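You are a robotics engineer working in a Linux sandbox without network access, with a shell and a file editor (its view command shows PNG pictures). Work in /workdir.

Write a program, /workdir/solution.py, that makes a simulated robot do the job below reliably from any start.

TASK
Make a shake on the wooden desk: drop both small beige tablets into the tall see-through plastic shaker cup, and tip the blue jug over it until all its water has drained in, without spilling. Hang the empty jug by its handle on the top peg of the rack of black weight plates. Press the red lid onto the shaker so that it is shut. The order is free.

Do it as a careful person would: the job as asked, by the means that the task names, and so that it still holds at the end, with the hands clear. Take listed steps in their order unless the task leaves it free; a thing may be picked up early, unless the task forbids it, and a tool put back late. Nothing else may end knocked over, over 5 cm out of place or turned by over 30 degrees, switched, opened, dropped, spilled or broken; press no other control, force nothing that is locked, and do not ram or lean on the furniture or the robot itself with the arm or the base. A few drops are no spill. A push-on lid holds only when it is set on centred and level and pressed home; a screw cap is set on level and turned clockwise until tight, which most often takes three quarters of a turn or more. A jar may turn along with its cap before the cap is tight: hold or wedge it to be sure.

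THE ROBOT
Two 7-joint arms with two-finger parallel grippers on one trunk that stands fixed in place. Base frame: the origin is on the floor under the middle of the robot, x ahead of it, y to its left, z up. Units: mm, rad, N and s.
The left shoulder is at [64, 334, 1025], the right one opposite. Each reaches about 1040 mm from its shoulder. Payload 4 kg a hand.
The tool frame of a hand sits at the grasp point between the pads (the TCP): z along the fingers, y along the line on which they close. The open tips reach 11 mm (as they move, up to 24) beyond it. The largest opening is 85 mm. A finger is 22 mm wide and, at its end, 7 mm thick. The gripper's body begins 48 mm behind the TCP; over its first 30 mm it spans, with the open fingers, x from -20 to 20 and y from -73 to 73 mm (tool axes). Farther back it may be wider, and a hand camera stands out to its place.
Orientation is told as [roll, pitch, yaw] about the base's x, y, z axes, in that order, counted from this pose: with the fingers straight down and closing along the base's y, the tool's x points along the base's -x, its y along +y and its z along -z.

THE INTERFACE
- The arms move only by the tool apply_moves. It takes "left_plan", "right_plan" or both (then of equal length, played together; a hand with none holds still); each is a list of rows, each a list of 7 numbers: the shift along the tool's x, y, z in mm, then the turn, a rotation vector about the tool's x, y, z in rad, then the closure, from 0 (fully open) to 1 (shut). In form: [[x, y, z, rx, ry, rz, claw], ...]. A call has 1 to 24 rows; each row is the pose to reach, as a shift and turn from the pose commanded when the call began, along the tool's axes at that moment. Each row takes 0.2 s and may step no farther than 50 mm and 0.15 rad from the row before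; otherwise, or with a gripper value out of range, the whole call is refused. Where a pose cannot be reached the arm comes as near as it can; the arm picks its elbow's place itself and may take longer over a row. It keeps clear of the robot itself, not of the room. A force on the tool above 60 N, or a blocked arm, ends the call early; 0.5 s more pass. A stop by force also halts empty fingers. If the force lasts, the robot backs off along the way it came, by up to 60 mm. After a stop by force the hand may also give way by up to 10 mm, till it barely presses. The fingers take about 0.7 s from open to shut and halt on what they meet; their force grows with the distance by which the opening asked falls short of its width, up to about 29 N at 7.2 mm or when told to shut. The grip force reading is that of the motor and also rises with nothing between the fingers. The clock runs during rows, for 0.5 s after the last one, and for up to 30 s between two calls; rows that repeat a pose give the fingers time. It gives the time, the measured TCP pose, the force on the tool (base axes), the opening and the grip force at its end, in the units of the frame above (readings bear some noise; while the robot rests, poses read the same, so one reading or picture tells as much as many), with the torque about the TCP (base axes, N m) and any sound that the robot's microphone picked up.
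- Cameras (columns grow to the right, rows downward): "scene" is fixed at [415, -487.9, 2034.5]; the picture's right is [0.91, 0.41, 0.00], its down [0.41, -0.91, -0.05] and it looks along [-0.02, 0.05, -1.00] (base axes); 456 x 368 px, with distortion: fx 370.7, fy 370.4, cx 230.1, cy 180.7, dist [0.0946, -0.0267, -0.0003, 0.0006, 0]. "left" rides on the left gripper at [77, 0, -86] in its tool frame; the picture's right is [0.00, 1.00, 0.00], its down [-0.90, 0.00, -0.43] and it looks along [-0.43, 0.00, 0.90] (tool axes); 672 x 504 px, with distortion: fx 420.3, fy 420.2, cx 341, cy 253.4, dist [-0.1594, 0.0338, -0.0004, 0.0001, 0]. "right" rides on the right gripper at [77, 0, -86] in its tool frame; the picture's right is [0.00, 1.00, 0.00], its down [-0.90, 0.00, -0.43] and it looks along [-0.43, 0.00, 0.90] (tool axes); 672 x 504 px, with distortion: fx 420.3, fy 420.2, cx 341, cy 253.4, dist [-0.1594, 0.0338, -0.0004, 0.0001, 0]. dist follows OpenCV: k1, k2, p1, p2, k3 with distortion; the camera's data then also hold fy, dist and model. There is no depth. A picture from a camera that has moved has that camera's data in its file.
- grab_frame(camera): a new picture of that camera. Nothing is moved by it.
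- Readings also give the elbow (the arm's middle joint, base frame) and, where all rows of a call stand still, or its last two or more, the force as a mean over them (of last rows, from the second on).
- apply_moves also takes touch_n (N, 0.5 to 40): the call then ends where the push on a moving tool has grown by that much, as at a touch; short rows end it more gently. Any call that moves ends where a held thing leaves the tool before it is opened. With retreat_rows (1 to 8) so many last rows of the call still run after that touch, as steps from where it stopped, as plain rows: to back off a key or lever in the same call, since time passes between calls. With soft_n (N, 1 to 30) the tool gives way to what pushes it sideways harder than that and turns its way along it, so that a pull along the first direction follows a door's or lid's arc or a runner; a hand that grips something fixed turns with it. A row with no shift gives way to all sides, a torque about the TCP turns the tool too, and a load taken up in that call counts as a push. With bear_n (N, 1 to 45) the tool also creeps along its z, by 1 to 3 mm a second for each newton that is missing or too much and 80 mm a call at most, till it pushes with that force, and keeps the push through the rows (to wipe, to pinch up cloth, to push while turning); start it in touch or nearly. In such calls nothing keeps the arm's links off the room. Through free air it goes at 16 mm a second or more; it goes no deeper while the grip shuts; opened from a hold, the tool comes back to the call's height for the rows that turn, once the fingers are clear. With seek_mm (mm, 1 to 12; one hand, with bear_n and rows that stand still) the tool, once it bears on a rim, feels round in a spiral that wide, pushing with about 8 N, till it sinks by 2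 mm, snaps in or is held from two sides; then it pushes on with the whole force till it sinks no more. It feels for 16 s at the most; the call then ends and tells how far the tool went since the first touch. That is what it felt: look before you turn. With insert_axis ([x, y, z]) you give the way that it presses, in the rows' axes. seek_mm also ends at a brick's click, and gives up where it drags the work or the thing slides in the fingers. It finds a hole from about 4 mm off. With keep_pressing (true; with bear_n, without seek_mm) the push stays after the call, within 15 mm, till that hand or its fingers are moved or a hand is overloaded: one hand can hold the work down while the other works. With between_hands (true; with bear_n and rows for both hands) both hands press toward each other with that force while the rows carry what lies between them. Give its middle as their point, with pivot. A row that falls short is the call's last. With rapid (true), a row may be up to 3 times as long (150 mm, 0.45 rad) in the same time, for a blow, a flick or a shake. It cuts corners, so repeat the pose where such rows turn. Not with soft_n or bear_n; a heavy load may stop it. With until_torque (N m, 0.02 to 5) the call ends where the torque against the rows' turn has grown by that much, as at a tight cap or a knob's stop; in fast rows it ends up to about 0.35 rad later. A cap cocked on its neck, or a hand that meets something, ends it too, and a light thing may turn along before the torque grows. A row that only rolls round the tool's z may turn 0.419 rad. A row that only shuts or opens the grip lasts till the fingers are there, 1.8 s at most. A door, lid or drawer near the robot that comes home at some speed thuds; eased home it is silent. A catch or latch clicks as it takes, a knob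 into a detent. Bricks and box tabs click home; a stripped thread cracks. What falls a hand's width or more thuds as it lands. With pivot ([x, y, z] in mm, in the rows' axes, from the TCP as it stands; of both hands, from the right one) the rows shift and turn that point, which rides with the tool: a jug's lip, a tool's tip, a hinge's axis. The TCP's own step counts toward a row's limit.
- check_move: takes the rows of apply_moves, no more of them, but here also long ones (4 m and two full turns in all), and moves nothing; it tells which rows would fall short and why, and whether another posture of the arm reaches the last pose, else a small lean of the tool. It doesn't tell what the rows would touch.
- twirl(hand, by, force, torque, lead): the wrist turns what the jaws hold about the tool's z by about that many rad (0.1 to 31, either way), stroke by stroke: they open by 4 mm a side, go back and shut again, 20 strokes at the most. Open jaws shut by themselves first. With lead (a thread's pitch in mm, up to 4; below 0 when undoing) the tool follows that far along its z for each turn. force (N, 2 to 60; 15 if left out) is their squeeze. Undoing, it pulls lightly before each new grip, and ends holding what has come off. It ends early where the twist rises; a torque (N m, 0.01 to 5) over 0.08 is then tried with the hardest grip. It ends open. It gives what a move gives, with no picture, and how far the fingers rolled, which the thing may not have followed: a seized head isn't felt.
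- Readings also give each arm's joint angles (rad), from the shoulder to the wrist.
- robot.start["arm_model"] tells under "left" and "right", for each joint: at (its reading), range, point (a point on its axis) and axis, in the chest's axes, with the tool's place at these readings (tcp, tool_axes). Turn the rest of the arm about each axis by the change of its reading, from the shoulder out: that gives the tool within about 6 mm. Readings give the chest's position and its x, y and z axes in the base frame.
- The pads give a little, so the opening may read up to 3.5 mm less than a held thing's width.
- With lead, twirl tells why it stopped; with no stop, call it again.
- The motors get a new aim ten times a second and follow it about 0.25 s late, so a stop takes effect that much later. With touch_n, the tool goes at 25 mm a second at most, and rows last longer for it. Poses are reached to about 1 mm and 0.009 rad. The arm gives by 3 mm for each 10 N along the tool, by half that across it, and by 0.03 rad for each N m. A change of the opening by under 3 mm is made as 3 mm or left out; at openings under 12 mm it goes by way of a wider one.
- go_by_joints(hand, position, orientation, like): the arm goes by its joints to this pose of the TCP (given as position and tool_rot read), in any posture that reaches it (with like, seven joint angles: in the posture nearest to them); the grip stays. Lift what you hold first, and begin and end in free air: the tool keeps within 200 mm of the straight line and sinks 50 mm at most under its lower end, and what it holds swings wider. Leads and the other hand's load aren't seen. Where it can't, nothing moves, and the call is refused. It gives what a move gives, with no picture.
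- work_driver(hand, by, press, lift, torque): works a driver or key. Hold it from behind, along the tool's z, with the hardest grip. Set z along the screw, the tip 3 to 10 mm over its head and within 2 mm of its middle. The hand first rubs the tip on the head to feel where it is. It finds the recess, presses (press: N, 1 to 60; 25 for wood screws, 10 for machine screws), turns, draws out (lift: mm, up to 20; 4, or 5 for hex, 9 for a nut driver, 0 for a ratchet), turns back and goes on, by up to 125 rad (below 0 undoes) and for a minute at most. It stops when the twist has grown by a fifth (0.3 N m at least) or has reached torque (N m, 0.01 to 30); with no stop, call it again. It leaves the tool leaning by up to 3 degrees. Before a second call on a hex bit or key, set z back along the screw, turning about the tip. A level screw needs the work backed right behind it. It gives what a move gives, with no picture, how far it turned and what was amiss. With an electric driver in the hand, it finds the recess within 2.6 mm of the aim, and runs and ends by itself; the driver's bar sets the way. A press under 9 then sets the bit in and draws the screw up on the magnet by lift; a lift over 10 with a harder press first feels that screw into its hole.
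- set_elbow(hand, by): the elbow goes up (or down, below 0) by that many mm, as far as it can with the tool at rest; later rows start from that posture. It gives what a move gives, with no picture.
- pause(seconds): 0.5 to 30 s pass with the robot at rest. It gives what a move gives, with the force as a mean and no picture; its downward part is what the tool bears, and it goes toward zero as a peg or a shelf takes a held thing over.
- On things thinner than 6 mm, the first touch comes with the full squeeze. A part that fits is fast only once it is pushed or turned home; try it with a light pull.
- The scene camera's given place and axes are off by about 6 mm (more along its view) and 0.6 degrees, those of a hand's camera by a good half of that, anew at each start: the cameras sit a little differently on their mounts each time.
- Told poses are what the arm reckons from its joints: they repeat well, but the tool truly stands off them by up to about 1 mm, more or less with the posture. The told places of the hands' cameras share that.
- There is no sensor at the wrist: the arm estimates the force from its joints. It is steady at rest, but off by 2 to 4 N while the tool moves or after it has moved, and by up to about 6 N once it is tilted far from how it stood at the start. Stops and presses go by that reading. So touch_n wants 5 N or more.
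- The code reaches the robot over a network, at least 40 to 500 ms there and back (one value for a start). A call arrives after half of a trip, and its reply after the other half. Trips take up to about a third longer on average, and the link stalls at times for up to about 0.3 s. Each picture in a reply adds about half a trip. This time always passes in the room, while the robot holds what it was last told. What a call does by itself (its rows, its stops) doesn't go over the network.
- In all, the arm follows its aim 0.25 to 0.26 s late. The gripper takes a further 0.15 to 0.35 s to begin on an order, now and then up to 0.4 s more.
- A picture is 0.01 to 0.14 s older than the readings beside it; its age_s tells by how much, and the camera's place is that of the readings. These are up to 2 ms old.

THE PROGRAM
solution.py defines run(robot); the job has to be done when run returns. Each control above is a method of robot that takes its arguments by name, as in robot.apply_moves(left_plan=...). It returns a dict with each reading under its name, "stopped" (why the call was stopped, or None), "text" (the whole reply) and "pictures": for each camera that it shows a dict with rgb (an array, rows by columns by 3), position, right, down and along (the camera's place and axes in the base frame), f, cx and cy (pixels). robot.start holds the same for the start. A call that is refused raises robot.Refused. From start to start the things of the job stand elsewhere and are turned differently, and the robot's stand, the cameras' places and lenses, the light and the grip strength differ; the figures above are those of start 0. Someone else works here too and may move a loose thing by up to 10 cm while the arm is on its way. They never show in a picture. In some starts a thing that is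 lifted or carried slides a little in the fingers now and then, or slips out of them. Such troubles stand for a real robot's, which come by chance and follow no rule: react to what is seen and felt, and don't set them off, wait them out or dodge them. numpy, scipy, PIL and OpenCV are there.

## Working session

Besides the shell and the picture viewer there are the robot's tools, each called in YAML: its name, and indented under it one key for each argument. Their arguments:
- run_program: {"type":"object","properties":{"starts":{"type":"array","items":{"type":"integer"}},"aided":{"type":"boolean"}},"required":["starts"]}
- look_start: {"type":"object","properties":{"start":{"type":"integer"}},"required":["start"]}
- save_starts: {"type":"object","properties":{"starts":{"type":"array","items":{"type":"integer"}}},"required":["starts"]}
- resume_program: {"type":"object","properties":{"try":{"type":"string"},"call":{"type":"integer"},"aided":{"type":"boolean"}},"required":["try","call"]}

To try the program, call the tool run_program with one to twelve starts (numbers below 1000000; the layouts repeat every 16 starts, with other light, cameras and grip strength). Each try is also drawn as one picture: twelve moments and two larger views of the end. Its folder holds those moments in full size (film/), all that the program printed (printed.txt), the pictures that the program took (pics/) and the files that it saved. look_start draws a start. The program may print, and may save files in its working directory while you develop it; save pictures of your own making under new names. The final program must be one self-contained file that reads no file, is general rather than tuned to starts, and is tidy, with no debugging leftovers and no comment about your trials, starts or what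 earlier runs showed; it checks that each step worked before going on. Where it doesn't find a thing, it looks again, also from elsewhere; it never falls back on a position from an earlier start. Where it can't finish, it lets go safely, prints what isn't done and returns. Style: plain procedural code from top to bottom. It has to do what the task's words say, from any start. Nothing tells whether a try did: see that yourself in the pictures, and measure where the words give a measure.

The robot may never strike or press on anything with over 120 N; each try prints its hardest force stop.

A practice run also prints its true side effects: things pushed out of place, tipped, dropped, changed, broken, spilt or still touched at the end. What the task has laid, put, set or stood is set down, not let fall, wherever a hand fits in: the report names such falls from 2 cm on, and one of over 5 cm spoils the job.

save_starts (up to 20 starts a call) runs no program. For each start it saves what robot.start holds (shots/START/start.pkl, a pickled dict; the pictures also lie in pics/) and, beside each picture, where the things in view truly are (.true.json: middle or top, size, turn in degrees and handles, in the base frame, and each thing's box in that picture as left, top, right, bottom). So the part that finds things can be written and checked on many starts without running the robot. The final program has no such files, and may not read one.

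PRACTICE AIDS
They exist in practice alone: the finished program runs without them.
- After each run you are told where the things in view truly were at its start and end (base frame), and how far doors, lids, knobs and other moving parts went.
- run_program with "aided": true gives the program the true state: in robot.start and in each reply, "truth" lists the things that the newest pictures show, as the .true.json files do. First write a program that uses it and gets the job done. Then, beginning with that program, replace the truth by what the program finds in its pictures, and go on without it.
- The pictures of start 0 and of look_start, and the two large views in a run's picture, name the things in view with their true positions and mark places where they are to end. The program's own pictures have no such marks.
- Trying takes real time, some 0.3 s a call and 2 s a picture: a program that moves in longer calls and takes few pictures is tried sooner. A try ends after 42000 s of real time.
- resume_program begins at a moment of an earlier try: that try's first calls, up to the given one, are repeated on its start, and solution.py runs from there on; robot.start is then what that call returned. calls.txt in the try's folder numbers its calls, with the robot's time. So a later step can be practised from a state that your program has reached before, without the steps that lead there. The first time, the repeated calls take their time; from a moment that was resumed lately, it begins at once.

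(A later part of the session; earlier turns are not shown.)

View /tmp/a.png

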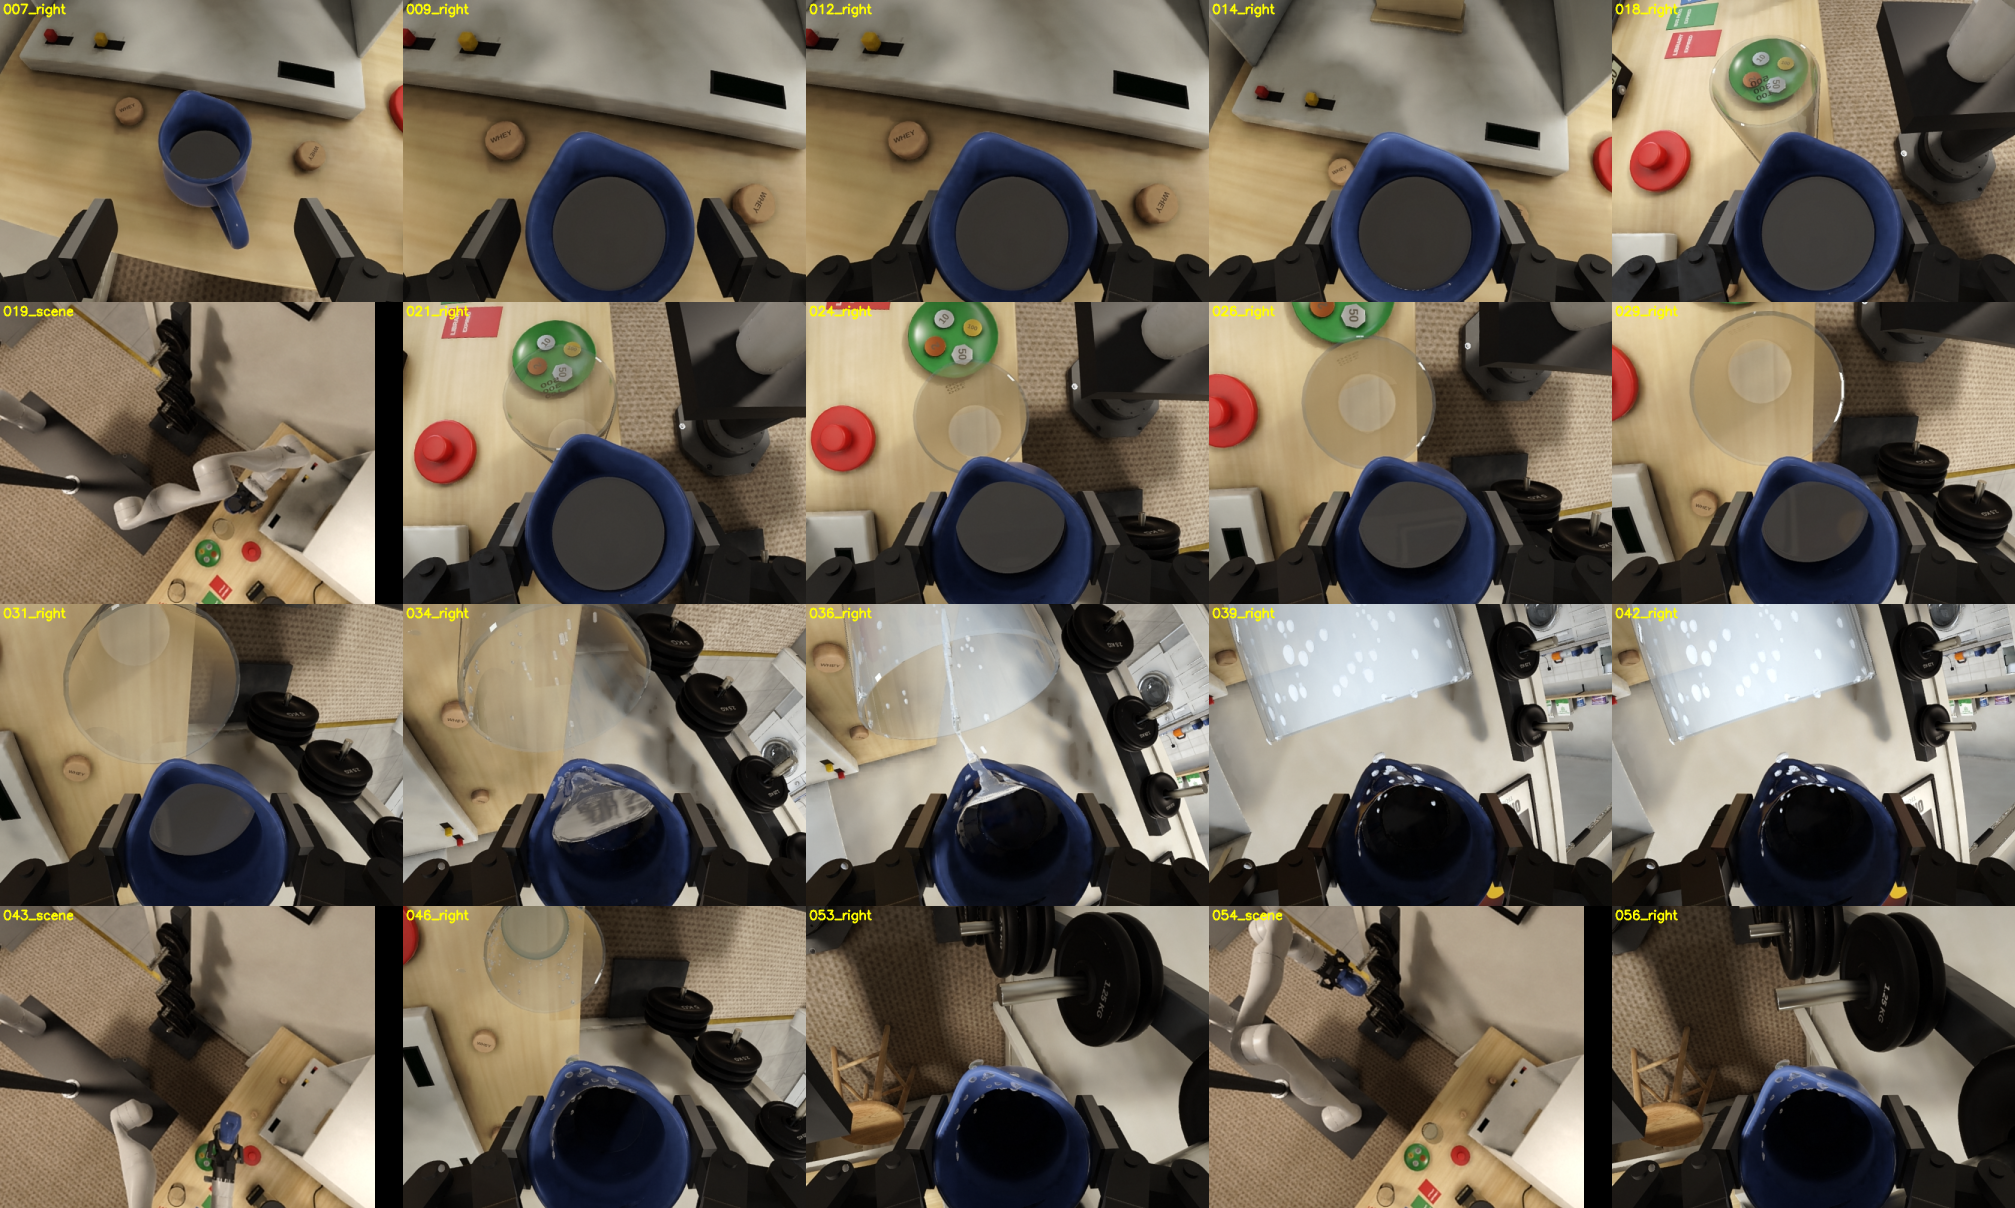

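```bash
cd /workdir; ls; ls dev dev/src runs; wc -l dev/src/*.py dev/*.py; cat dev/src/a_head.py dev/src/b_kin.py
```

```text
dev
pics
runs
shots
solution.py
start0
tab.py
tab2.py
dev:
base.py
e1.py
e2.py
e3.py
k0.py
k1.py
kin.py
m1.py
m2.py
m3.py
o1.py
o2.py
o3.py
off.py
sheet.py
src
t1.py
util.py
vis.py

dev/src:
a_head.py
b_kin.py
c_space.py
d_plan.py
e_move.py
g_ways.py

runs:
002_start1
003_start8
004_start12
005_start12
006_start3
  124 dev/src/a_head.py
   83 dev/src/b_kin.py
  160 dev/src/c_space.py
   89 dev/src/d_plan.py
  135 dev/src/e_move.py
   68 dev/src/g_ways.py
   36 dev/base.py
   23 dev/e1.py
   39 dev/e2.py
   13 dev/e3.py
   13 dev/k0.py
   18 dev/k1.py
   55 dev/kin.py
   17 dev/m1.py
   11 dev/m2.py
   28 dev/m3.py
   21 dev/o1.py
   17 dev/o2.py
    7 dev/o3.py
   18 dev/off.py
   15 dev/sheet.py
   47 dev/t1.py
   17 dev/util.py
   31 dev/vis.py
 1085 total
"""Make a shake: pour the jug into the shaker, hang the jug up, drop both tablets in, press the lid on.

Lengths are in mm and poses are 4 x 4 matrices in the base frame. The program finds the desk, the rack
and the loose things in its pictures, and chooses hand, grip and posture for each step by testing many
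candidates against the arms' reach and a model of the furniture.
"""
import itertools

import cv2
import numpy as np
from scipy.optimize import least_squares
from scipy.sparse.csgraph import dijkstra
from scipy.spatial.transform import Rotation

HANDS = ("right", "left")
DEG = np.pi / 180

# Shapes. Each thing's frame stands in the middle of its foot; the jug's x points to its handle.
CUP_RADIUS, CUP_HEIGHT = 37.0, 150.0
TABLET_RADIUS, TABLET_HEIGHT = 15.0, 16.0
LID_RADIUS, LID_HEIGHT, KNOB_RADIUS, KNOB_TOP = 39.0, 14.0, 15.5, 32.0
JUG_LIP = np.array([-38.0, 0.0, 100.0])
JUG_NECK = 82.0
JUG_HOLE = np.array([49.5, 0.0, 65.0])
PEG_RADIUS, PEG_FREE, PLATE_RADIUS = 12.5, 110.0, 65.0

ARM = {}      # each arm's dimensions and joint ranges
STATE = {}    # the newest readings, the commanded poses and what the hands hold
WORLD = {}    # the poses of the things found so far


class Trouble(Exception):
    """A step did not work."""


# ---------------------------------------------------------------- geometry

def unit(v):
    v = np.asarray(v, float)
    return v / np.linalg.norm(v, axis=-1, keepdims=True)


def wrap(angle):
    return (angle + np.pi) % (2 * np.pi) - np.pi


def grid(*axes):
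    """All combinations of the given values, as one flat array for each."""
    return [g.ravel() for g in np.meshgrid(*axes, indexing="ij")]


def turn(axis, angle):
    """Poses turned about x, y or z."""
    k = "xyz".index(axis)
    i, j = (k + 1) % 3, (k + 2) % 3
    pose = np.zeros(np.shape(angle) + (4, 4))
    pose[..., k, k] = pose[..., 3, 3] = 1
    pose[..., i, i] = pose[..., j, j] = np.cos(angle)
    pose[..., j, i] = np.sin(angle)
    pose[..., i, j] = -pose[..., j, i]
    return pose


def shift(x, y, z):
    """Poses shifted along the axes."""
    place = np.stack(np.broadcast_arrays(x, y, z), -1)
    pose = np.zeros(place.shape[:-1] + (4, 4)) + np.eye(4)
    pose[..., :3, 3] = place
    return pose


def pose_of(place, rotvec=(0, 0, 0)):
    pose = shift(*place)
    pose[:3, :3] = Rotation.from_rotvec(rotvec).as_matrix()
    return pose


def rotvec_of(pose):
    flat = Rotation.from_matrix(pose[..., :3, :3].reshape(-1, 3, 3)).as_rotvec()
    return flat.reshape(pose.shape[:-2] + (3,))


def inverse(pose):
    return np.linalg.inv(pose)


def carried(pose, points):
    """Points of a pose's own frame, in the outer frame."""
    return np.asarray(points, float) @ np.swapaxes(pose[..., :3, :3], -1, -2) + pose[..., None, :3, 3]


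def spot(pose):
    return pose[..., :3, 3]


def heading(pose):
    return np.arctan2(pose[..., 1, 0], pose[..., 0, 0])


def raised(pose, height):
    return shift(0, 0, height) @ pose


def between(first, last, step, swing):
    """Evenly spaced poses after the first up to the last, along a new leading axis."""
    change = inverse(first) @ last
    move, twist = spot(change), rotvec_of(change)
    count = max(1, int(np.ceil(max(np.linalg.norm(move, axis=-1).max() / step,
                                   np.linalg.norm(twist, axis=-1).max() / swing))))
    share = (np.arange(1, count + 1) / count).reshape((-1,) + (1,) * move.ndim)
    parts = shift(*np.moveaxis(share * move, -1, 0))
    parts[..., :3, :3] = Rotation.from_rotvec((share * twist).reshape(-1, 3)).as_matrix().reshape(
        parts.shape[:-2] + (3, 3))
    return first @ parts


DOWN = np.diag([-1.0, 1.0, -1.0, 1.0])


def leaning(side, lean):
    """Tool poses that point down while the wrist leans toward a side, with the camera on top."""
    return turn("z", side) @ turn("y", lean) @ DOWN


# ---------------------------------------------------------------- the arms' kinematics

def learn_arms(start):
    """Unbend each arm's model to read off its link lengths."""
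    for hand in HANDS:
        model = start["arm_model"][hand]
        pose, points, signs = np.eye(4), [], []
        for angle, point, axis in zip(model["at"], np.array(model["point"]), unit(model["axis"])):
            points.append(carried(pose, [point])[0])
            signs.append(np.sign((pose[:3, :3] @ axis).sum()))
            pose = pose @ pose_of(point, -angle * axis) @ shift(*-point)
        tool = np.eye(4)
        tool[:3, :3] = np.round(pose[:3, :3] @ np.transpose(model["tool_axes"]))
        ARM[hand] = {
            "shoulder": np.add(start["chest position"], [points[0][0], points[0][1], points[1][2]]),
            "upper": np.array([0, points[2][1] - points[0][1], points[3][2] - points[1][2]]),
            "fore": np.array([0, points[5][1] - points[2][1], points[5][2] - points[3][2]]),
            "hand": carried(pose, [model["tcp"]])[0, 2] - points[5][2],
            "tool": tool, "signs": np.array(signs), "range": np.transpose(model["range"])}


def forward(hand, joints):
    """The tool's pose, a point on each joint's axis and each axis."""
    arm = ARM[hand]
    angles = np.moveaxis(joints * arm["signs"], -1, 0)
    links = list(itertools.accumulate((turn(a, angle)[..., :3, :3] for a, angle in zip("zyzyzyz", angles)),
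                                      np.matmul))
    elbow = arm["shoulder"] + links[1] @ arm["upper"]
    wrist = elbow + links[3] @ arm["fore"]
    tool = shift(*np.moveaxis(wrist + links[6][..., 2] * arm["hand"], -1, 0))
    tool[..., :3, :3] = links[6] @ arm["tool"][:3, :3]
    points = np.stack([arm["shoulder"] + 0 * elbow] * 2 + [elbow] * 2 + [wrist] * 3, -2)
    axes = np.stack([link[..., 2 - j % 2] * arm["signs"][j] for j, link in enumerate(links)], -2)
    return tool, points, axes


def wrist_of(hand, tool):
    """The wrist's place, counted from the shoulder."""
    return spot(tool) - tool[..., :3, 2] * ARM[hand]["hand"] - ARM[hand]["shoulder"]


def joint_slack(hand, joints):
    """How far a posture is from its nearest joint limit."""
    low, high = ARM[hand]["range"]
    return np.minimum(joints - low, high - joints).min(-1)


def postures(hand, tool):
    """Many postures for each tool pose; those out of reach hold NaN."""
    arm = ARM[hand]
    (_, a, upper), (_, b, fore) = arm["upper"], arm["fore"]
    t3, bend = grid(np.linspace(-2.4, 2.4, 17), [1, -1])
    wrist = wrist_of(hand, tool)[..., None, :]
    along, across = 2 * upper * fore, 2 * a * fore * np.sin(t3)
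    rest = (wrist ** 2).sum(-1) - a * a - b * b - upper ** 2 - fore ** 2 - 2 * a * b * np.cos(t3)
    with np.errstate(invalid="ignore"):
        t4 = np.arctan2(across, along) + np.arccos(rest / np.hypot(along, across))
        vx = fore * np.sin(t4) * np.cos(t3) - b * np.sin(t3)
        vy = fore * np.sin(t4) * np.sin(t3) + b * np.cos(t3) + a
        out = np.sqrt(wrist[..., 0] ** 2 + wrist[..., 1] ** 2 - vy ** 2)
    t1 = np.arctan2(wrist[..., 1], wrist[..., 0]) - np.arctan2(vy, out)
    t2 = np.arctan2(out, wrist[..., 2]) - np.arctan2(vx, upper + fore * np.cos(t4))
    t3 = t3 + 0 * t1
    forearm = turn("z", t1) @ turn("y", t2) @ turn("z", t3) @ turn("y", t4)
    m = np.swapaxes(forearm, -1, -2)[..., :3, :3] @ (tool @ arm["tool"].T)[..., None, :3, :3]
    t5 = np.arctan2(bend * m[..., 1, 2], bend * m[..., 0, 2])
    t6 = bend * np.arccos(np.clip(m[..., 2, 2], -1, 1))
    t7 = np.arctan2(bend * m[..., 2, 1], -bend * m[..., 2, 0])
    return wrap(np.stack([t1, t2, t3, t4, t5, t6, t7], -1) * arm["signs"])


def track(hand, joints, tool):
    """The posture at a nearby pose, reached with the least motion, and how far it falls short."""
    for _ in range(3):
        now, points, axes = forward(hand, joints)
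        slope = np.concatenate([np.cross(axes, spot(now)[..., None, :] - points) / 300, axes], -1)
        error = np.concatenate([(spot(tool) - spot(now)) / 300,
                                np.cross(now[..., :3, :3], tool[..., :3, :3], axis=-2).sum(-1) / 2], -1)
        normal = np.swapaxes(slope, -1, -2) @ slope + 1e-4 * np.eye(6)
        joints = joints + (slope @ np.linalg.solve(normal, error[..., None]))[..., 0]
    return joints, 300 * np.linalg.norm(error, axis=-1)
```

```bash
cd /workdir; cat dev/src/c_space.py dev/src/d_plan.py
```

```text
# ---------------------------------------------------------------- free space

def block(name, frame, xs, ys, zs):
    sizes = np.array([xs, ys, zs], float)
    return name, frame @ shift(*sizes.mean(1)), (sizes[:, 1] - sizes[:, 0]) / 2, 0.0


def drum(name, frame, radius, low, high):
    return name, frame @ shift(0, 0, (low + high) / 2), np.array([0, 0, (high - low) / 2]), radius


def solids(without=()):
    """Everything that stands in the arms' way. The desk's frame lies on its front corner by the wall,
    with x toward the wall and y off the desk; the rack's lies at the top peg's tip, with x along it."""
    base = np.eye(4)
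    found = [block("robot", base, (-100, 160), (-430, 430), (0, 745)),
             drum("robot", shift(-30, 0, 0), 35, 700, 2000)]
    if "desk" in WORLD:
        desk = WORLD["desk"]
        found += [block("desk", desk, (-2000, 0), (-800, 0), (-800, 0)),
                  block("wall", desk, (15, 400), (-800, 1500), (-800, 1500)),
                  block("wall", desk, (-15, 400), (50, 700), (550, 1500)),
                  block("booth", desk, (-468, -50), (-800, -192), (0, 32)),
                  block("booth", desk, (-180, -70), (-240, -205), (0, 48)),
                  block("booth", desk, (-468, -50), (-800, -243), (0, 333)),
                  block("clutter", desk, (-2000, -468), (-800, -300), (0, 200)),
                  block("clutter", desk, (-2000, -800), (-800, -15), (0, 100)),
                  block("clutter", desk, (-2000, -960), (-800, 0), (0, 230)),
                  drum("clutter", desk @ shift(-667, -82, 0), 58, 0, 18),
                  block("shelf", desk, (-2000, 0), (-800, -450), (560, 900))]
        if "rack" not in WORLD:
            found.append(block("rack", desk, (-290, 0), (380, 660), (-800, 490)))
    if "rack" in WORLD:
        rack = WORLD["rack"]
        along = rack @ turn("y", np.pi / 2)
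        found += [drum("peg", along, PEG_RADIUS, 0, PEG_FREE),
                  drum("rack", along, PLATE_RADIUS + 3, PEG_FREE, 150),
                  block("rack", rack, (148, 202), (-27, 27), (-1200, 135)),
                  block("rack", rack, (-2, 150), (-15, 15), (-1200, -205)),
                  block("rack", rack, (95, 150), (-85, 85), (-1200, -138)),
                  block("rack", rack, (50, 150), (-120, 120), (-1200, -340))]
    if "cup" in WORLD:
        found.append(drum("cup", WORLD["cup"], CUP_RADIUS + 1, 0, CUP_HEIGHT))
    if "lid" in WORLD:
        found += [drum("lid", WORLD["lid"], LID_RADIUS, 0, LID_HEIGHT),
                  drum("lid", WORLD["lid"], KNOB_RADIUS, 0, KNOB_TOP)]
    if "jug" in WORLD:
        found += [drum("jug", WORLD["jug"], 38, 0, 100), block("jug", WORLD["jug"], (0, 76), (-6, 6), (24, 92))]
    found += [drum("tablet", tablet, TABLET_RADIUS, 0, TABLET_HEIGHT) for tablet in WORLD.get("tablets", [])]
    return [solid for solid in found if solid[0] not in without]


def gap(points, radii, bodies, far=80.0):
    """The least distance from each set of balls to the solids."""
    least = np.full(points.shape[:-2], far)
    if least.size == 0:
        return least
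    cloud = points.reshape(-1, 3).T.astype(np.float32)
    middle = (cloud.max(1) + cloud.min(1)) / 2
    spread = cloud.max(1) - middle
    for _, frame, half, radius in bodies:
        back = inverse(frame).astype(np.float32)
        apart = np.abs(carried(back, [middle])[0]) - np.abs(back[:3, :3]) @ spread - half - [radius, radius, 0]
        if apart.max() > far + radii.max():
            continue
        local = np.abs(back[:3, :3] @ cloud + back[:3, 3:]) - half.astype(np.float32)[:, None]
        local = np.maximum(local, 0)
        side = np.maximum(np.sqrt(local[0] ** 2 + local[1] ** 2) - np.float32(radius), 0)
        distance = np.sqrt(side ** 2 + local[2] ** 2).reshape(points.shape[:-1])
        least = np.minimum(least, (distance - radii).min(-1))
    return least


def fingertip(opening):
    """How far the fingers' ends reach beyond the TCP."""
    return np.sqrt(57.0 ** 2 - (opening / 2 - 5.5) ** 2) - 33


def hand_balls(opening):
    """Balls (x, y, z, radius) in the tool's frame that cover the pads, and the rest of the hand."""
    y, tip = opening / 2, fingertip(opening)
    corners = list(itertools.product((-1, 1), (-1, 1)))
    pads = [(4 * i, (y + 6) * j, tip - back, 8) for i, j in corners for back in (7, 20, 33)]
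    rest = [(7 * i, out * j, z, 13) for i, j in corners
            for out, z in ((y + 18, tip - 52), (y / 2 + 39, tip - 72), (60, tip - 96))]
    rest += [(0, 18 * j, -70, 22) for j in (-1, 1)] + [(82, 7 * j, -97, 19) for j in (-1, 1)]
    rest += [(-32, 0, -100, 25)] + [(58, 30 * j, -156, 20) for j in (-1, 0, 1)]
    rest += [(0, 0, z, 44) for z in (-105, -145, -190, -235)] + [(0, 0, -275, 52), (0, 0, -310, 62)]
    return np.array(pads, float), np.array(rest, float)


def ring(radius, z, size, count=6):
    return [(radius * np.cos(a), radius * np.sin(a), z, size) for a in np.arange(count) * 2 * np.pi / count]


LOAD_BALLS = {
    "jug": np.array([(0, 0, 39, 39), (0, 0, 70, 32), (50, 0, 82, 11), (65, 0, 67, 11), (57, 0, 45, 11),
                     (-30, 0, 92, 9)] + ring(19, 10, 11) + ring(24, 92, 9)),
    "lid": np.array(ring(31, 7, 9, 12) + [(0, 0, 17, 17)]),
    "tablet": np.array(ring(8, 8, 9)),
}


def arm_balls(hand, joints):
    """Balls that cover the upper arm and the forearm."""
    points = forward(hand, joints)[1]
    share = np.linspace(0.2, 1, 5)[:, None]
    shoulder, elbow, wrist = points[..., :1, :], points[..., 2:3, :], points[..., 4:5, :]
    balls = np.concatenate([shoulder + share * (elbow - shoulder), elbow + share * (wrist - elbow)], -2)
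    return balls, np.array([58, 52, 52, 58, 70, 58, 50, 46, 50, 62], float)


def other_of(hand):
    return HANDS[1 - HANDS.index(hand)]


def robot_gap(hand, points, radii, other_joints):
    """The least distance from each set of balls to the other arm."""
    other = other_of(hand)
    balls, sizes = arm_balls(other, other_joints)
    tool = forward(other, other_joints)[0]
    balls = np.vstack([balls, carried(tool, [(0, 0, -30), (25, 0, -110), (15, 0, -190)]),
                       ARM[other]["shoulder"] - [(0, 0, 0), (0, 0, 100), (0, 0, 200)]])
    sizes = np.concatenate([sizes, [80, 85, 70, 70, 60, 60]])
    square = (points ** 2).sum(-1)[..., None] - 2 * points @ balls.T + (balls ** 2).sum(-1)
    return (np.sqrt(np.maximum(square, 0)) - sizes - radii[:, None]).min((-1, -2))


def leg(opening=85.0, load=None, without=(), touching=()):
    """What holds on a stretch of a way: the opening, the thing held, the solids that do not count
    at all, and those that the pads and the thing held may touch."""
    return {"opening": opening, "load": load, "without": without, "touching": touching}


def hand_gap(hand, tool, grip, stretch):
    """How clear the hand and its load are. The grip is the tool's pose in the load's frame."""
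    pads, rest = hand_balls(stretch["opening"])
    column = drum("robot", shift(*ARM[hand]["shoulder"]), 85, -300, 70)
    bodies = solids(stretch["without"]) + [column]
    untouched = [solid for solid in bodies if solid[0] not in stretch["touching"]]
    least = np.minimum(gap(carried(tool, rest[:, :3]), rest[:, 3], bodies),
                       gap(carried(tool, pads[:, :3]), pads[:, 3], untouched))
    if stretch["load"]:
        balls = LOAD_BALLS[stretch["load"]]
        least = np.minimum(least, gap(carried(tool @ inverse(grip), balls[:, :3]), balls[:, 3], untouched))
    return least


def arm_gap(hand, joints, stretch, other_joints):
    """How clear the arm is of the room, of its own hand and of the other arm."""
    balls, sizes = arm_balls(hand, joints)
    room = gap(balls, sizes, solids(stretch["without"]))
    reach = 90 if stretch["load"] == "jug" else 0
    fist = carried(forward(hand, joints)[0], [(0, 0, reach / 2), (0, 0, -30), (25, 0, -110), (15, 0, -190)])
    own = np.linalg.norm(fist[..., :3, None, :] - balls[..., None, :4, :], axis=-1).min((-1, -2)) - 140
    sizes = np.concatenate([sizes, [reach, 80, 85, 70]])
    other = robot_gap(hand, np.concatenate([balls, fist], -2), sizes, other_joints) - 10
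    return np.minimum(np.minimum(room, own), other)


# ---------------------------------------------------------------- choosing among ways

def joints_now(hand):
    return np.array(STATE["reading"][hand + "_joint angles"], float)


def rest_posture(hand):
    """Folded above its own shoulder, turned a little outward."""
    outward = np.sign(ARM[hand]["shoulder"][1])
    return np.array([0.5 * outward, -0.45, 0, 1.9, 0, 1.55, 0]) * ARM[hand]["signs"]


def penalty(value, least, plenty):
    """Nothing from plenty on, growing toward the least that will do, endless below it."""
    with np.errstate(invalid="ignore"):
        return np.where(value >= least, 3 * (np.maximum(plenty - value, 0) / (plenty - least)) ** 2, np.inf)


def rate_ways(hand, way, legs, grips=None, costs=0.0, from_here=False, keep=60):
    """Costs of candidate ways, and the posture to begin each in.

    A way is a list of key poses of the tool, each an array over the candidates; legs[k] holds on the
    stretch that ends at key k. The other arm is taken to be at rest."""
    way = np.stack(np.broadcast_arrays(*way)).reshape(len(way), -1, 4, 4)
    count = way.shape[1]
    grips = np.broadcast_to(np.eye(4) if grips is None else grips, (count, 4, 4))
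    costs = np.zeros(count) + costs
    span = np.linalg.norm(wrist_of(hand, way), axis=-1)
    costs += penalty(735 - span.max(0), 6, 30) + penalty(span.min(0), 260, 300)

    tightest = np.full(count, 80.0)
    for k, stretch in enumerate(legs):
        live = np.flatnonzero(np.isfinite(costs))
        if len(live):
            poses = between(way[max(k - 1, 0), live], way[k, live], 30, 0.2)
            tightest[live] = np.minimum(tightest[live], hand_gap(hand, poses, grips[live], stretch).min(0))
            costs[tightest < 2] = np.inf
    costs += penalty(tightest, 2, 25)

    rated, starts = np.full(count, np.inf), np.zeros((count, 7))
    order = [i for i in np.argsort(costs) if np.isfinite(costs[i])]
    for begin in range(0, len(order), keep):
        some = np.array(order[begin:begin + keep])
        if costs[some[0]] > rated.min():
            break
        first = np.tile(joints_now(hand), (len(some), 1, 1)) if from_here else postures(hand, way[0, some])
        with np.errstate(invalid="ignore"):
            which, variant = np.nonzero(joint_slack(hand, first) > (-1 if from_here else 0.1))
        which, first = some[which], first[which, variant]
        strain = rate_postures(hand, first, way[:, which], legs) + 0.15 * np.linalg.norm(
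            first - joints_now(hand), axis=-1)
        for i in np.argsort(-strain):
            rated[which[i]], starts[which[i]] = costs[which[i]] + strain[i], first[i]
    return rated, starts


def rate_postures(hand, joints, way, legs):
    """The strain of following ways from given postures: nearness to limits and solids, and motion."""
    resting = rest_posture(other_of(hand))
    joints = joints.copy()
    worst, motion = np.zeros(len(joints)), np.zeros(len(joints))
    for k, stretch in enumerate(legs):
        live = np.flatnonzero(np.isfinite(worst))
        if not len(live):
            break
        for tool in between(way[max(k - 1, 0), live], way[k, live], 35, 0.17):
            moved, short = track(hand, joints[live], tool)
            step = np.abs(moved - joints[live]).max(-1)
            strain = (penalty(joint_slack(hand, moved), 0.08, 0.45) + penalty(-step, -0.6, -0.3)
                      + penalty(arm_gap(hand, moved, stretch, resting), 12, 70) + penalty(-short, -3, -2))
            worst[live] = np.maximum(worst[live], strain)
            motion[live] += step
            joints[live] = moved
    return worst + 0.1 * motion


def best_way(way, legs, grips=None, costs=0.0, hands=HANDS, from_here=False):
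    """The best candidate of either hand, or None."""
    best = None
    for hand in hands:
        rated, starts = rate_ways(hand, way, legs, grips, costs[hand] if isinstance(costs, dict) else costs,
                                  from_here)
        i = int(np.argmin(rated))
        if np.isfinite(rated[i]) and (best is None or rated[i] < best["cost"]):
            keys = np.stack(np.broadcast_arrays(*way)).reshape(len(way), -1, 4, 4)[:, i]
            best = {"hand": hand, "index": i, "cost": rated[i], "posture": starts[i], "way": keys}
    return best
```

```bash
cd /workdir; cat dev/src/e_move.py dev/src/g_ways.py; cat dev/t1.py dev/off.py dev/vis.py
```

```text
# ---------------------------------------------------------------- moving

def tool_now(hand):
    reading = STATE["reading"]
    pose = shift(*reading[hand + "_position"])
    pose[:3, :3] = Rotation.from_euler("xyz", reading[hand + "_tool_rot"]).as_matrix()
    return pose @ DOWN


def opening_now(hand):
    return STATE["reading"][hand + "_opening"]


def note(reading, hand, aim):
    """Keep a reply, and the pose that the hand is now commanded to."""
    STATE["reading"] = reading
    miss = inverse(aim) @ tool_now(hand)
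    arrived = not reading["stopped"] and np.linalg.norm(spot(miss)) < 4 and np.linalg.norm(rotvec_of(miss)) < 0.04
    STATE["aim"][hand] = aim if arrived else tool_now(hand)
    return arrived


def send(robot, hand, poses, **options):
    """One call with a row for each pose. Tells whether the last one was reached."""
    change = inverse(STATE["aim"][hand]) @ poses
    closure = np.full((len(poses), 1), STATE["closure"][hand])
    rows = np.hstack([spot(change), rotvec_of(change), closure]).round(5).tolist()
    return note(robot.apply_moves(**{hand + "_plan": rows}, **options), hand, poses[-1])


def glide(robot, hand, keys, step=25.0, swing=0.08, **options):
    """Straight stretches through key poses, each call eased in and out. Tells whether it got there."""
    fine, last = [], STATE["aim"][hand]
    for key in keys:
        fine += list(between(last, key, step / 8, swing / 8))
        last = key
    fine = np.array([STATE["aim"][hand]] + fine)
    for part in np.array_split(np.arange(1, len(fine)), int(np.ceil((len(fine) - 1) / 160))):
        count = int(np.ceil(len(part) / 8)) + 3
        pace = np.minimum(np.minimum(np.arange(count) + 1, count - np.arange(count)), 3)
        rows = part[0] - 1 + np.round(np.cumsum(pace) / pace.sum() * len(part)).astype(int)
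        if not send(robot, hand, fine[rows], **options):
            return False
    return True


def move(robot, hand, keys, step=25.0, swing=0.08, **options):
    if not glide(robot, hand, keys, step, swing, **options):
        raise Trouble(f"the {hand} hand stopped short: {STATE['reading']['stopped'] or 'out of reach'}")


def fingers(robot, hand, opening):
    STATE["closure"][hand] = float(np.clip(1 - opening / 85, 0, 1))
    send(robot, hand, np.array([STATE["aim"][hand]] * 2))


def route(hand, goal):
    """Postures that lead clear of everything from the present one to the goal."""
    held = STATE["held"].get(hand)
    stretch = leg(max(opening_now(hand), 20), held and held["name"])
    grip = held["grip"] if held else np.eye(4)
    other = joints_now(other_of(hand))

    def room(joints):
        return np.minimum(hand_gap(hand, forward(hand, joints)[0], grip, stretch),
                          arm_gap(hand, joints, stretch, other))

    ends = np.array([joints_now(hand), goal])
    chance = np.random.default_rng(STATE["routes"])
    STATE["routes"] += 1
    for margin, spread in ((35, 0.35), (25, 0.7), (10, 1.0)):
        anchors = np.vstack([ends, rest_posture(hand)])
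        nodes = chance.dirichlet([0.5, 0.5, 0.25], 700) @ anchors + chance.normal(0, spread, (700, 7)) * chance.random(
            (700, 1))
        nodes = nodes[joint_slack(hand, nodes) > 0.1]
        nodes = np.vstack([ends, nodes[room(nodes) > margin][:300]])
        allowed = np.minimum(room(nodes) - 2, margin)
        lengths = np.abs(nodes[:, None] - nodes).max(-1) + 0.3 * np.linalg.norm(nodes[:, None] - nodes, axis=-1) + 0.4
        checked = set()
        for _ in range(400):
            before = dijkstra(lengths, indices=0, return_predecessors=True)[1]
            if before[1] < 0:
                break
            chain = [1]
            while chain[0] != 0:
                chain.insert(0, before[chain[0]])
            fresh = [pair for pair in zip(chain, chain[1:]) if pair not in checked]
            if not fresh:
                return nodes[chain[1:]]
            for i, j in fresh:
                span = np.abs(nodes[j] - nodes[i]).max()
                share = np.linspace(0, 1, int(span / 0.03) + 3)
                needed = np.minimum(margin, np.minimum(allowed[i] + 80 * span * share,
                                                       allowed[j] + 80 * span * (1 - share)))
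                checked.add((i, j))
                if (room(nodes[i] + share[:, None] * (nodes[j] - nodes[i])) < needed).any():
                    lengths[i, j] = lengths[j, i] = 0
    raise Trouble(f"no free route for the {hand} arm")


def hop(robot, hand, joints):
    tool = forward(hand, joints)[0]
    angles = Rotation.from_matrix((tool @ DOWN)[:3, :3]).as_euler("xyz")
    reading = robot.go_by_joints(hand=hand, position=spot(tool).tolist(), orientation=angles.tolist(),
                                 like=joints.tolist())
    if not note(reading, hand, tool):
        raise Trouble(f"the {hand} arm stopped on its way: {reading['stopped']}")


def travel(robot, hand, goal):
    """Go to a posture through free air, in hops so short that the arm keeps to the route."""
    for attempt in range(4):
        try:
            for node in route(hand, goal) if np.abs(goal - joints_now(hand)).max() > 0.01 else []:
                first = joints_now(hand)
                count = int(np.abs((node - first) * [1, 1, 1, 1, 0.8, 1, 0.3]).max() * (1 + attempt)) + 1
                for k in range(1, count + 1):
                    hop(robot, hand, first + (node - first) * k / count)
            return
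        except robot.Refused:
            continue
    raise Trouble(f"the {hand} arm found no way")


def rest(robot, hand):
    if np.abs(joints_now(hand) - rest_posture(hand)).max() > 0.25:
        travel(robot, hand, rest_posture(hand))


def begin(robot, plan):
    """Bring the other arm to rest and this one to the start of a planned way."""
    rest(robot, other_of(plan["hand"]))
    travel(robot, plan["hand"], plan["posture"])


# ---------------------------------------------------------------- ways for the jug

BACK_OFF = shift(0, 0, -85)
# Tilt, the lip's distance from the shaker's axis, and its height over the rim.
POUR_STAGES = [(10, 45, 55), (23, 15, 62), (34, 12, 43), (45, 12, 27), (60, 12, 17), (80, 12, 14), (100, 10, 14),
               (122, 6, 14)]
HANG_TILT = 64 * DEG


def jug_grips():
    """Grips round the jug's neck that keep clear of handle and spout, their costs, and which can pour."""
    side, lean = grid(np.arange(-40, 320, 20), [0, 15, 30, 45, 60])
    over_handle = (np.abs(side) <= 40) & (lean <= 45)
    usable = over_handle | (np.abs(side - 180) <= 40)
    grips = shift(0, 0, JUG_NECK) @ leaning(side * DEG, lean * DEG) @ shift(0, 0, -2)
    costs = 0.6 * (np.sin(side * DEG) / np.sin(40 * DEG)) ** 2 + 1.0 * (lean / 60) ** 2
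    return grips[usable], costs[usable], (over_handle & (lean > 0))[usable]


def pick_way(thing, grips, opening, name):
    """From the pose where the camera has a last look to the grip."""
    return ([thing @ grips @ BACK_OFF, thing @ grips],
            [leg(opening, without=[name]), leg(opening, without=[name], touching=["desk"])])


def carry_keys(start, swing, goal):
    """An upright thing's poses: straight to the goal's height, then over to it while it turns by a swing."""
    level = raised(start, spot(goal)[..., 2] - spot(start)[..., 2])
    halfway = shift(*np.moveaxis((spot(level) + spot(goal)) / 2, -1, 0)) @ turn("z", heading(start) + swing / 2)
    return [level, halfway, goal]


def pour_keys(bearing):
    """The jug's poses while it tips over the shaker, with its handle toward a bearing."""
    over_cup = shift(*spot(WORLD["cup"])) @ turn("z", bearing)
    return [over_cup @ shift(out, 0, CUP_HEIGHT + height) @ turn("y", -tilt * DEG) @ shift(*-JUG_LIP)
            for tilt, out, height in POUR_STAGES]


def pour_way(jug, grips, swing):
    """From the upright jug to the end of pouring."""
    bearing = heading(jug) + swing
    ready = shift(*spot(WORLD["cup"])) @ turn("z", bearing) @ shift(105, 0, CUP_HEIGHT - 55)
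    keys = carry_keys(jug, swing, ready) + pour_keys(bearing)
    legs = [leg(61, "jug", ["jug"], ["desk", "tablet"])] + [leg(61, "jug", ["jug"])] * 2
    legs += [leg(61, "jug", ["jug"], ["cup"])] * len(POUR_STAGES)
    return [key @ grips for key in keys], legs


def hanging(side, tilt, skew, depth):
    """The jug's pose with its handle's hole on the peg's axis and its mouth to one side."""
    return (WORLD["rack"] @ shift(depth, 0, 0) @ turn("z", side * np.pi / 2 + skew) @ turn("y", -tilt)
            @ shift(*-JUG_HOLE))


def hang_way(grips, side, tilt, skew):
    """Onto the peg, and the open hand's way back from the hanging jug."""
    hung = hanging(side, tilt, skew, 30) @ grips
    way = [hanging(side, tilt, skew, -45) @ grips, hung, raised(hung, -5), raised(hung, -5) @ BACK_OFF]
    legs = [leg(61, "jug", ["jug"])] + [leg(61, "jug", ["jug"], ["peg"])] * 2 + [leg(82, without=["jug"])]
    return way, legs


def hang_choices():
    side, tilt, skew = grid([-1, 1], HANG_TILT + np.array([-12, 0, 12]) * DEG, np.array([-10, 0, 10]) * DEG)
    return side, tilt, skew, np.abs(tilt - HANG_TILT) * 4 + np.abs(skew) * 8


import time
def world_from(things):
    W={}
    peg=[x for x in things if 'peg' in x['name']][0]
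    F=shift(*peg['top'])@turn('z',(peg['yaw']+90)*DEG)
    W['desk']=F@shift(190,-518,-352); W['rack']=F@shift(-75,0,-12.5)
    W['lid']=W['desk']@shift(-557,-221,0);W['tablets']=[]
    for t in things:
        if t['name']=='shaker cup': W['cup']=shift(*t['centre'][:2],780)
        if t['name']=='milk jug': W['jug']=shift(*t['centre'][:2],780)@turn('z',t['yaw']*DEG)@shift(-18.5,0,0)
        if t['name']=='whey tablet': W['tablets'].append(shift(*t['centre'][:2],780))
    return W
def say(tag,h):
    r=STATE['reading'];print(tag,r['time_s'],r['stopped'],'open',r[h+'_opening'],r[h+'_grip_force'],'F',r[h+'_force'],r[h+'_moment'],'q',r[h+'_joint angles'],'err',(spot(tool_now(h))-spot(STATE['aim'][h])).round(1),[l for l in r['text'].split('\n') if 'sound' in l or 'hear' in l])
def snap(robot,*cams):
    for c in cams:
        g=robot.grab_frame(camera=c)
    print('   truth',[(t['name'],t['centre'],t['yaw'],t['tilt']) for t in g.get('truth',[]) if t['name'] in('milk jug','shaker cup')])
def run(robot):
    np.set_printoptions(precision=2,suppress=True,linewidth=200)
    STATE.update(reading=robot.start,held={},routes=0);learn_arms(robot.start)
    STATE.update(aim={h:tool_now(h) for h in HANDS},closure={h:0.0 for h in HANDS})
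    WORLD.update(world_from(robot.start['truth']))
    rest(robot,'left');say('rest','left')
    G,C,P=jug_grips()
    gi,sw=grid(np.flatnonzero(P),np.arange(-240,241,15)*DEG)
    w1,l1=pick_way(WORLD['jug'],G[gi],85,'jug');w2,l2=pour_way(WORLD['jug'],G[gi],sw)
    plan=best_way(w1+w2,l1+l2,G[gi],C[gi]);h=plan['hand'];g=G[gi[plan['index']]];W=plan['way']
    print(plan['cost'],g,np.degrees(sw[plan['index']]),plan['posture'])
    begin(robot,plan);say('pre',h);snap(robot,h)
    move(robot,h,[W[1]],12);say('at',h);snap(robot,h)
    fingers(robot,h,0);say('grip',h);snap(robot,h)
    STATE['held'][h]={'name':'jug','grip':g};del WORLD['jug']
    move(robot,h,W[2:3],10,0.05);say('lift',h);snap(robot,h)
    move(robot,h,W[3:5],15,0.07);say('ready',h);snap(robot,h,'scene')
    for k in range(5,len(W)):
        move(robot,h,[W[k]],10,0.03);say(f'pour{k}',h);snap(robot,h)
    robot.pause(seconds=3);snap(robot,h,'scene')
    move(robot,h,[W[-2],W[-3],W[-4],raised(W[-4],60)],15,0.08);say('back',h);snap(robot,h)
    side,tilt,skew,hc=hang_choices();way,legs=hang_way(g,side,tilt,skew)
    plan=best_way(way,legs,g,hc,[h]);i=plan['index'];print(plan['cost'],side[i],tilt[i],skew[i]);W=plan['way']
    begin(robot,plan);say('prehang',h);snap(robot,h,'scene')
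    glide(robot,h,[W[1]],4,touch_n=6);say('threaded',h);snap(robot,h)
    glide(robot,h,[raised(W[1],-12)],0.8,touch_n=5);say('lowered',h);snap(robot,h)
    fingers(robot,h,85);say('open',h);snap(robot,h)
    move(robot,h,[STATE['aim'][h]@BACK_OFF],10);say('off',h);snap(robot,h)
    robot.pause(seconds=5);snap(robot,h,'scene')
import pickle,json,sys,time,glob
for f in sorted(glob.glob('/workdir/dev/src/*.py')): exec(compile(open(f).read(),f,'exec'))
np.set_printoptions(precision=2,suppress=True,linewidth=180)
def world_from(things):
    W={}
    peg=[x for x in things if 'peg' in x['name']][0]
    F=shift(*peg['top'])@turn('z',(peg['yaw']+90)*DEG)
    W['desk']=F@shift(190,-518,-352); W['rack']=F@shift(-75,0,-12.5)
    W['lid']=W['desk']@shift(-557,-221,0);W['tablets']=[]
    for t in things:
        if t['name']=='shaker cup': W['cup']=shift(*t['centre'][:2],780)
        if t['name']=='milk jug': W['jug']=shift(*t['centre'][:2],780)@turn('z',t['yaw']*DEG)@shift(-18.5,0,0)
        if t['name']=='whey tablet': W['tablets'].append(shift(*t['centre'][:2],780))
    return W
def setup(s):
    d=pickle.load(open(f'/workdir/shots/{s}/start.pkl','rb'));learn_arms(d)
    STATE['reading']=d; WORLD.clear(); WORLD.update(world_from(json.load(open(f'/workdir/shots/{s}/pics/000_scene.true.json'))['things']))
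    return d
import numpy as np,cv2,json
def load(f):
    c=json.load(open(f[:-4]+'.json')); c={k:(np.array(v) if isinstance(v,list) else v) for k,v in c.items()}
    c['rgb']=cv2.imread(f)[...,::-1].copy(); return c
def project(c,P):
    d=np.asarray(P,float)-c['position']; z=d@c['along']; x=d@c['right']/z; y=d@c['down']/z
    k1,k2,p1,p2,k3=c['dist']; r=x*x+y*y; s=1+r*(k1+r*(k2+r*k3))
    return np.stack([c['f']*(x*s+2*p1*x*y+p2*(r+2*x*x))+c['cx'],c['fy']*(y*s+p1*(r+2*y*y)+2*p2*x*y)+c['cy']],-1)
def ray(c,uv):
    K=np.array([[c['f'],0,c['cx']],[0,c['fy'],c['cy']],[0,0,1]])
    n=cv2.undistortPointsIter(np.array(uv,float).reshape(-1,1,2),K,np.array(c['dist'],float),None,None,(3,30,1e-9)).reshape(-1,2)
    d=n[:,:1]*c['right']+n[:,1:]*c['down']+c['along']; return d/np.linalg.norm(d,axis=1,keepdims=True)
def tri(obs):
    A=np.zeros((3,3));b=np.zeros(3)
    for c,uv in obs:
        d=ray(c,uv)[0];M=np.eye(3)-np.outer(d,d);A+=M;b+=M@c['position']
    return np.linalg.solve(A,b)
def onplane(c,uv,ax,val):
    d=ray(c,uv)[0]; return c['position']+d*(val-c['position'][ax])/d[ax]
def rectify(c,o,ex,ey,xr,yr,k=5,grid=10):
    xs=np.arange(xr[0],xr[1],1/k);ys=np.arange(yr[1],yr[0],-1/k)
    X,Y=np.meshgrid(xs,ys);P=np.array(o)+X[...,None]*np.array(ex)+Y[...,None]*np.array(ey)
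    uv=project(c,P).astype(np.float32); im=cv2.remap(c['rgb'][...,::-1].copy(),uv[...,0],uv[...,1],cv2.INTER_CUBIC)
    if grid:
        ov=im.copy()
        for x in range(int(np.ceil(xr[0]/grid))*grid,xr[1],grid):
            u=int((x-xr[0])*k);cv2.line(ov,(u,0),(u,im.shape[0]),(0,255,255),1);cv2.putText(im,str(x),(u+1,12),0,.4,(0,0,255),1);cv2.putText(ov,str(x),(u+1,12),0,.4,(0,0,255),1)
        for y in range(int(np.ceil(yr[0]/grid))*grid,yr[1],grid):
            v=int((yr[1]-y)*k);cv2.line(ov,(0,v),(im.shape[1],v),(0,255,255),1);cv2.putText(im,str(y),(1,v-1),0,.4,(0,0,255),1);cv2.putText(ov,str(y),(1,v-1),0,.4,(0,0,255),1)
        im=cv2.addWeighted(im,.7,ov,.3,0)
    return im
```

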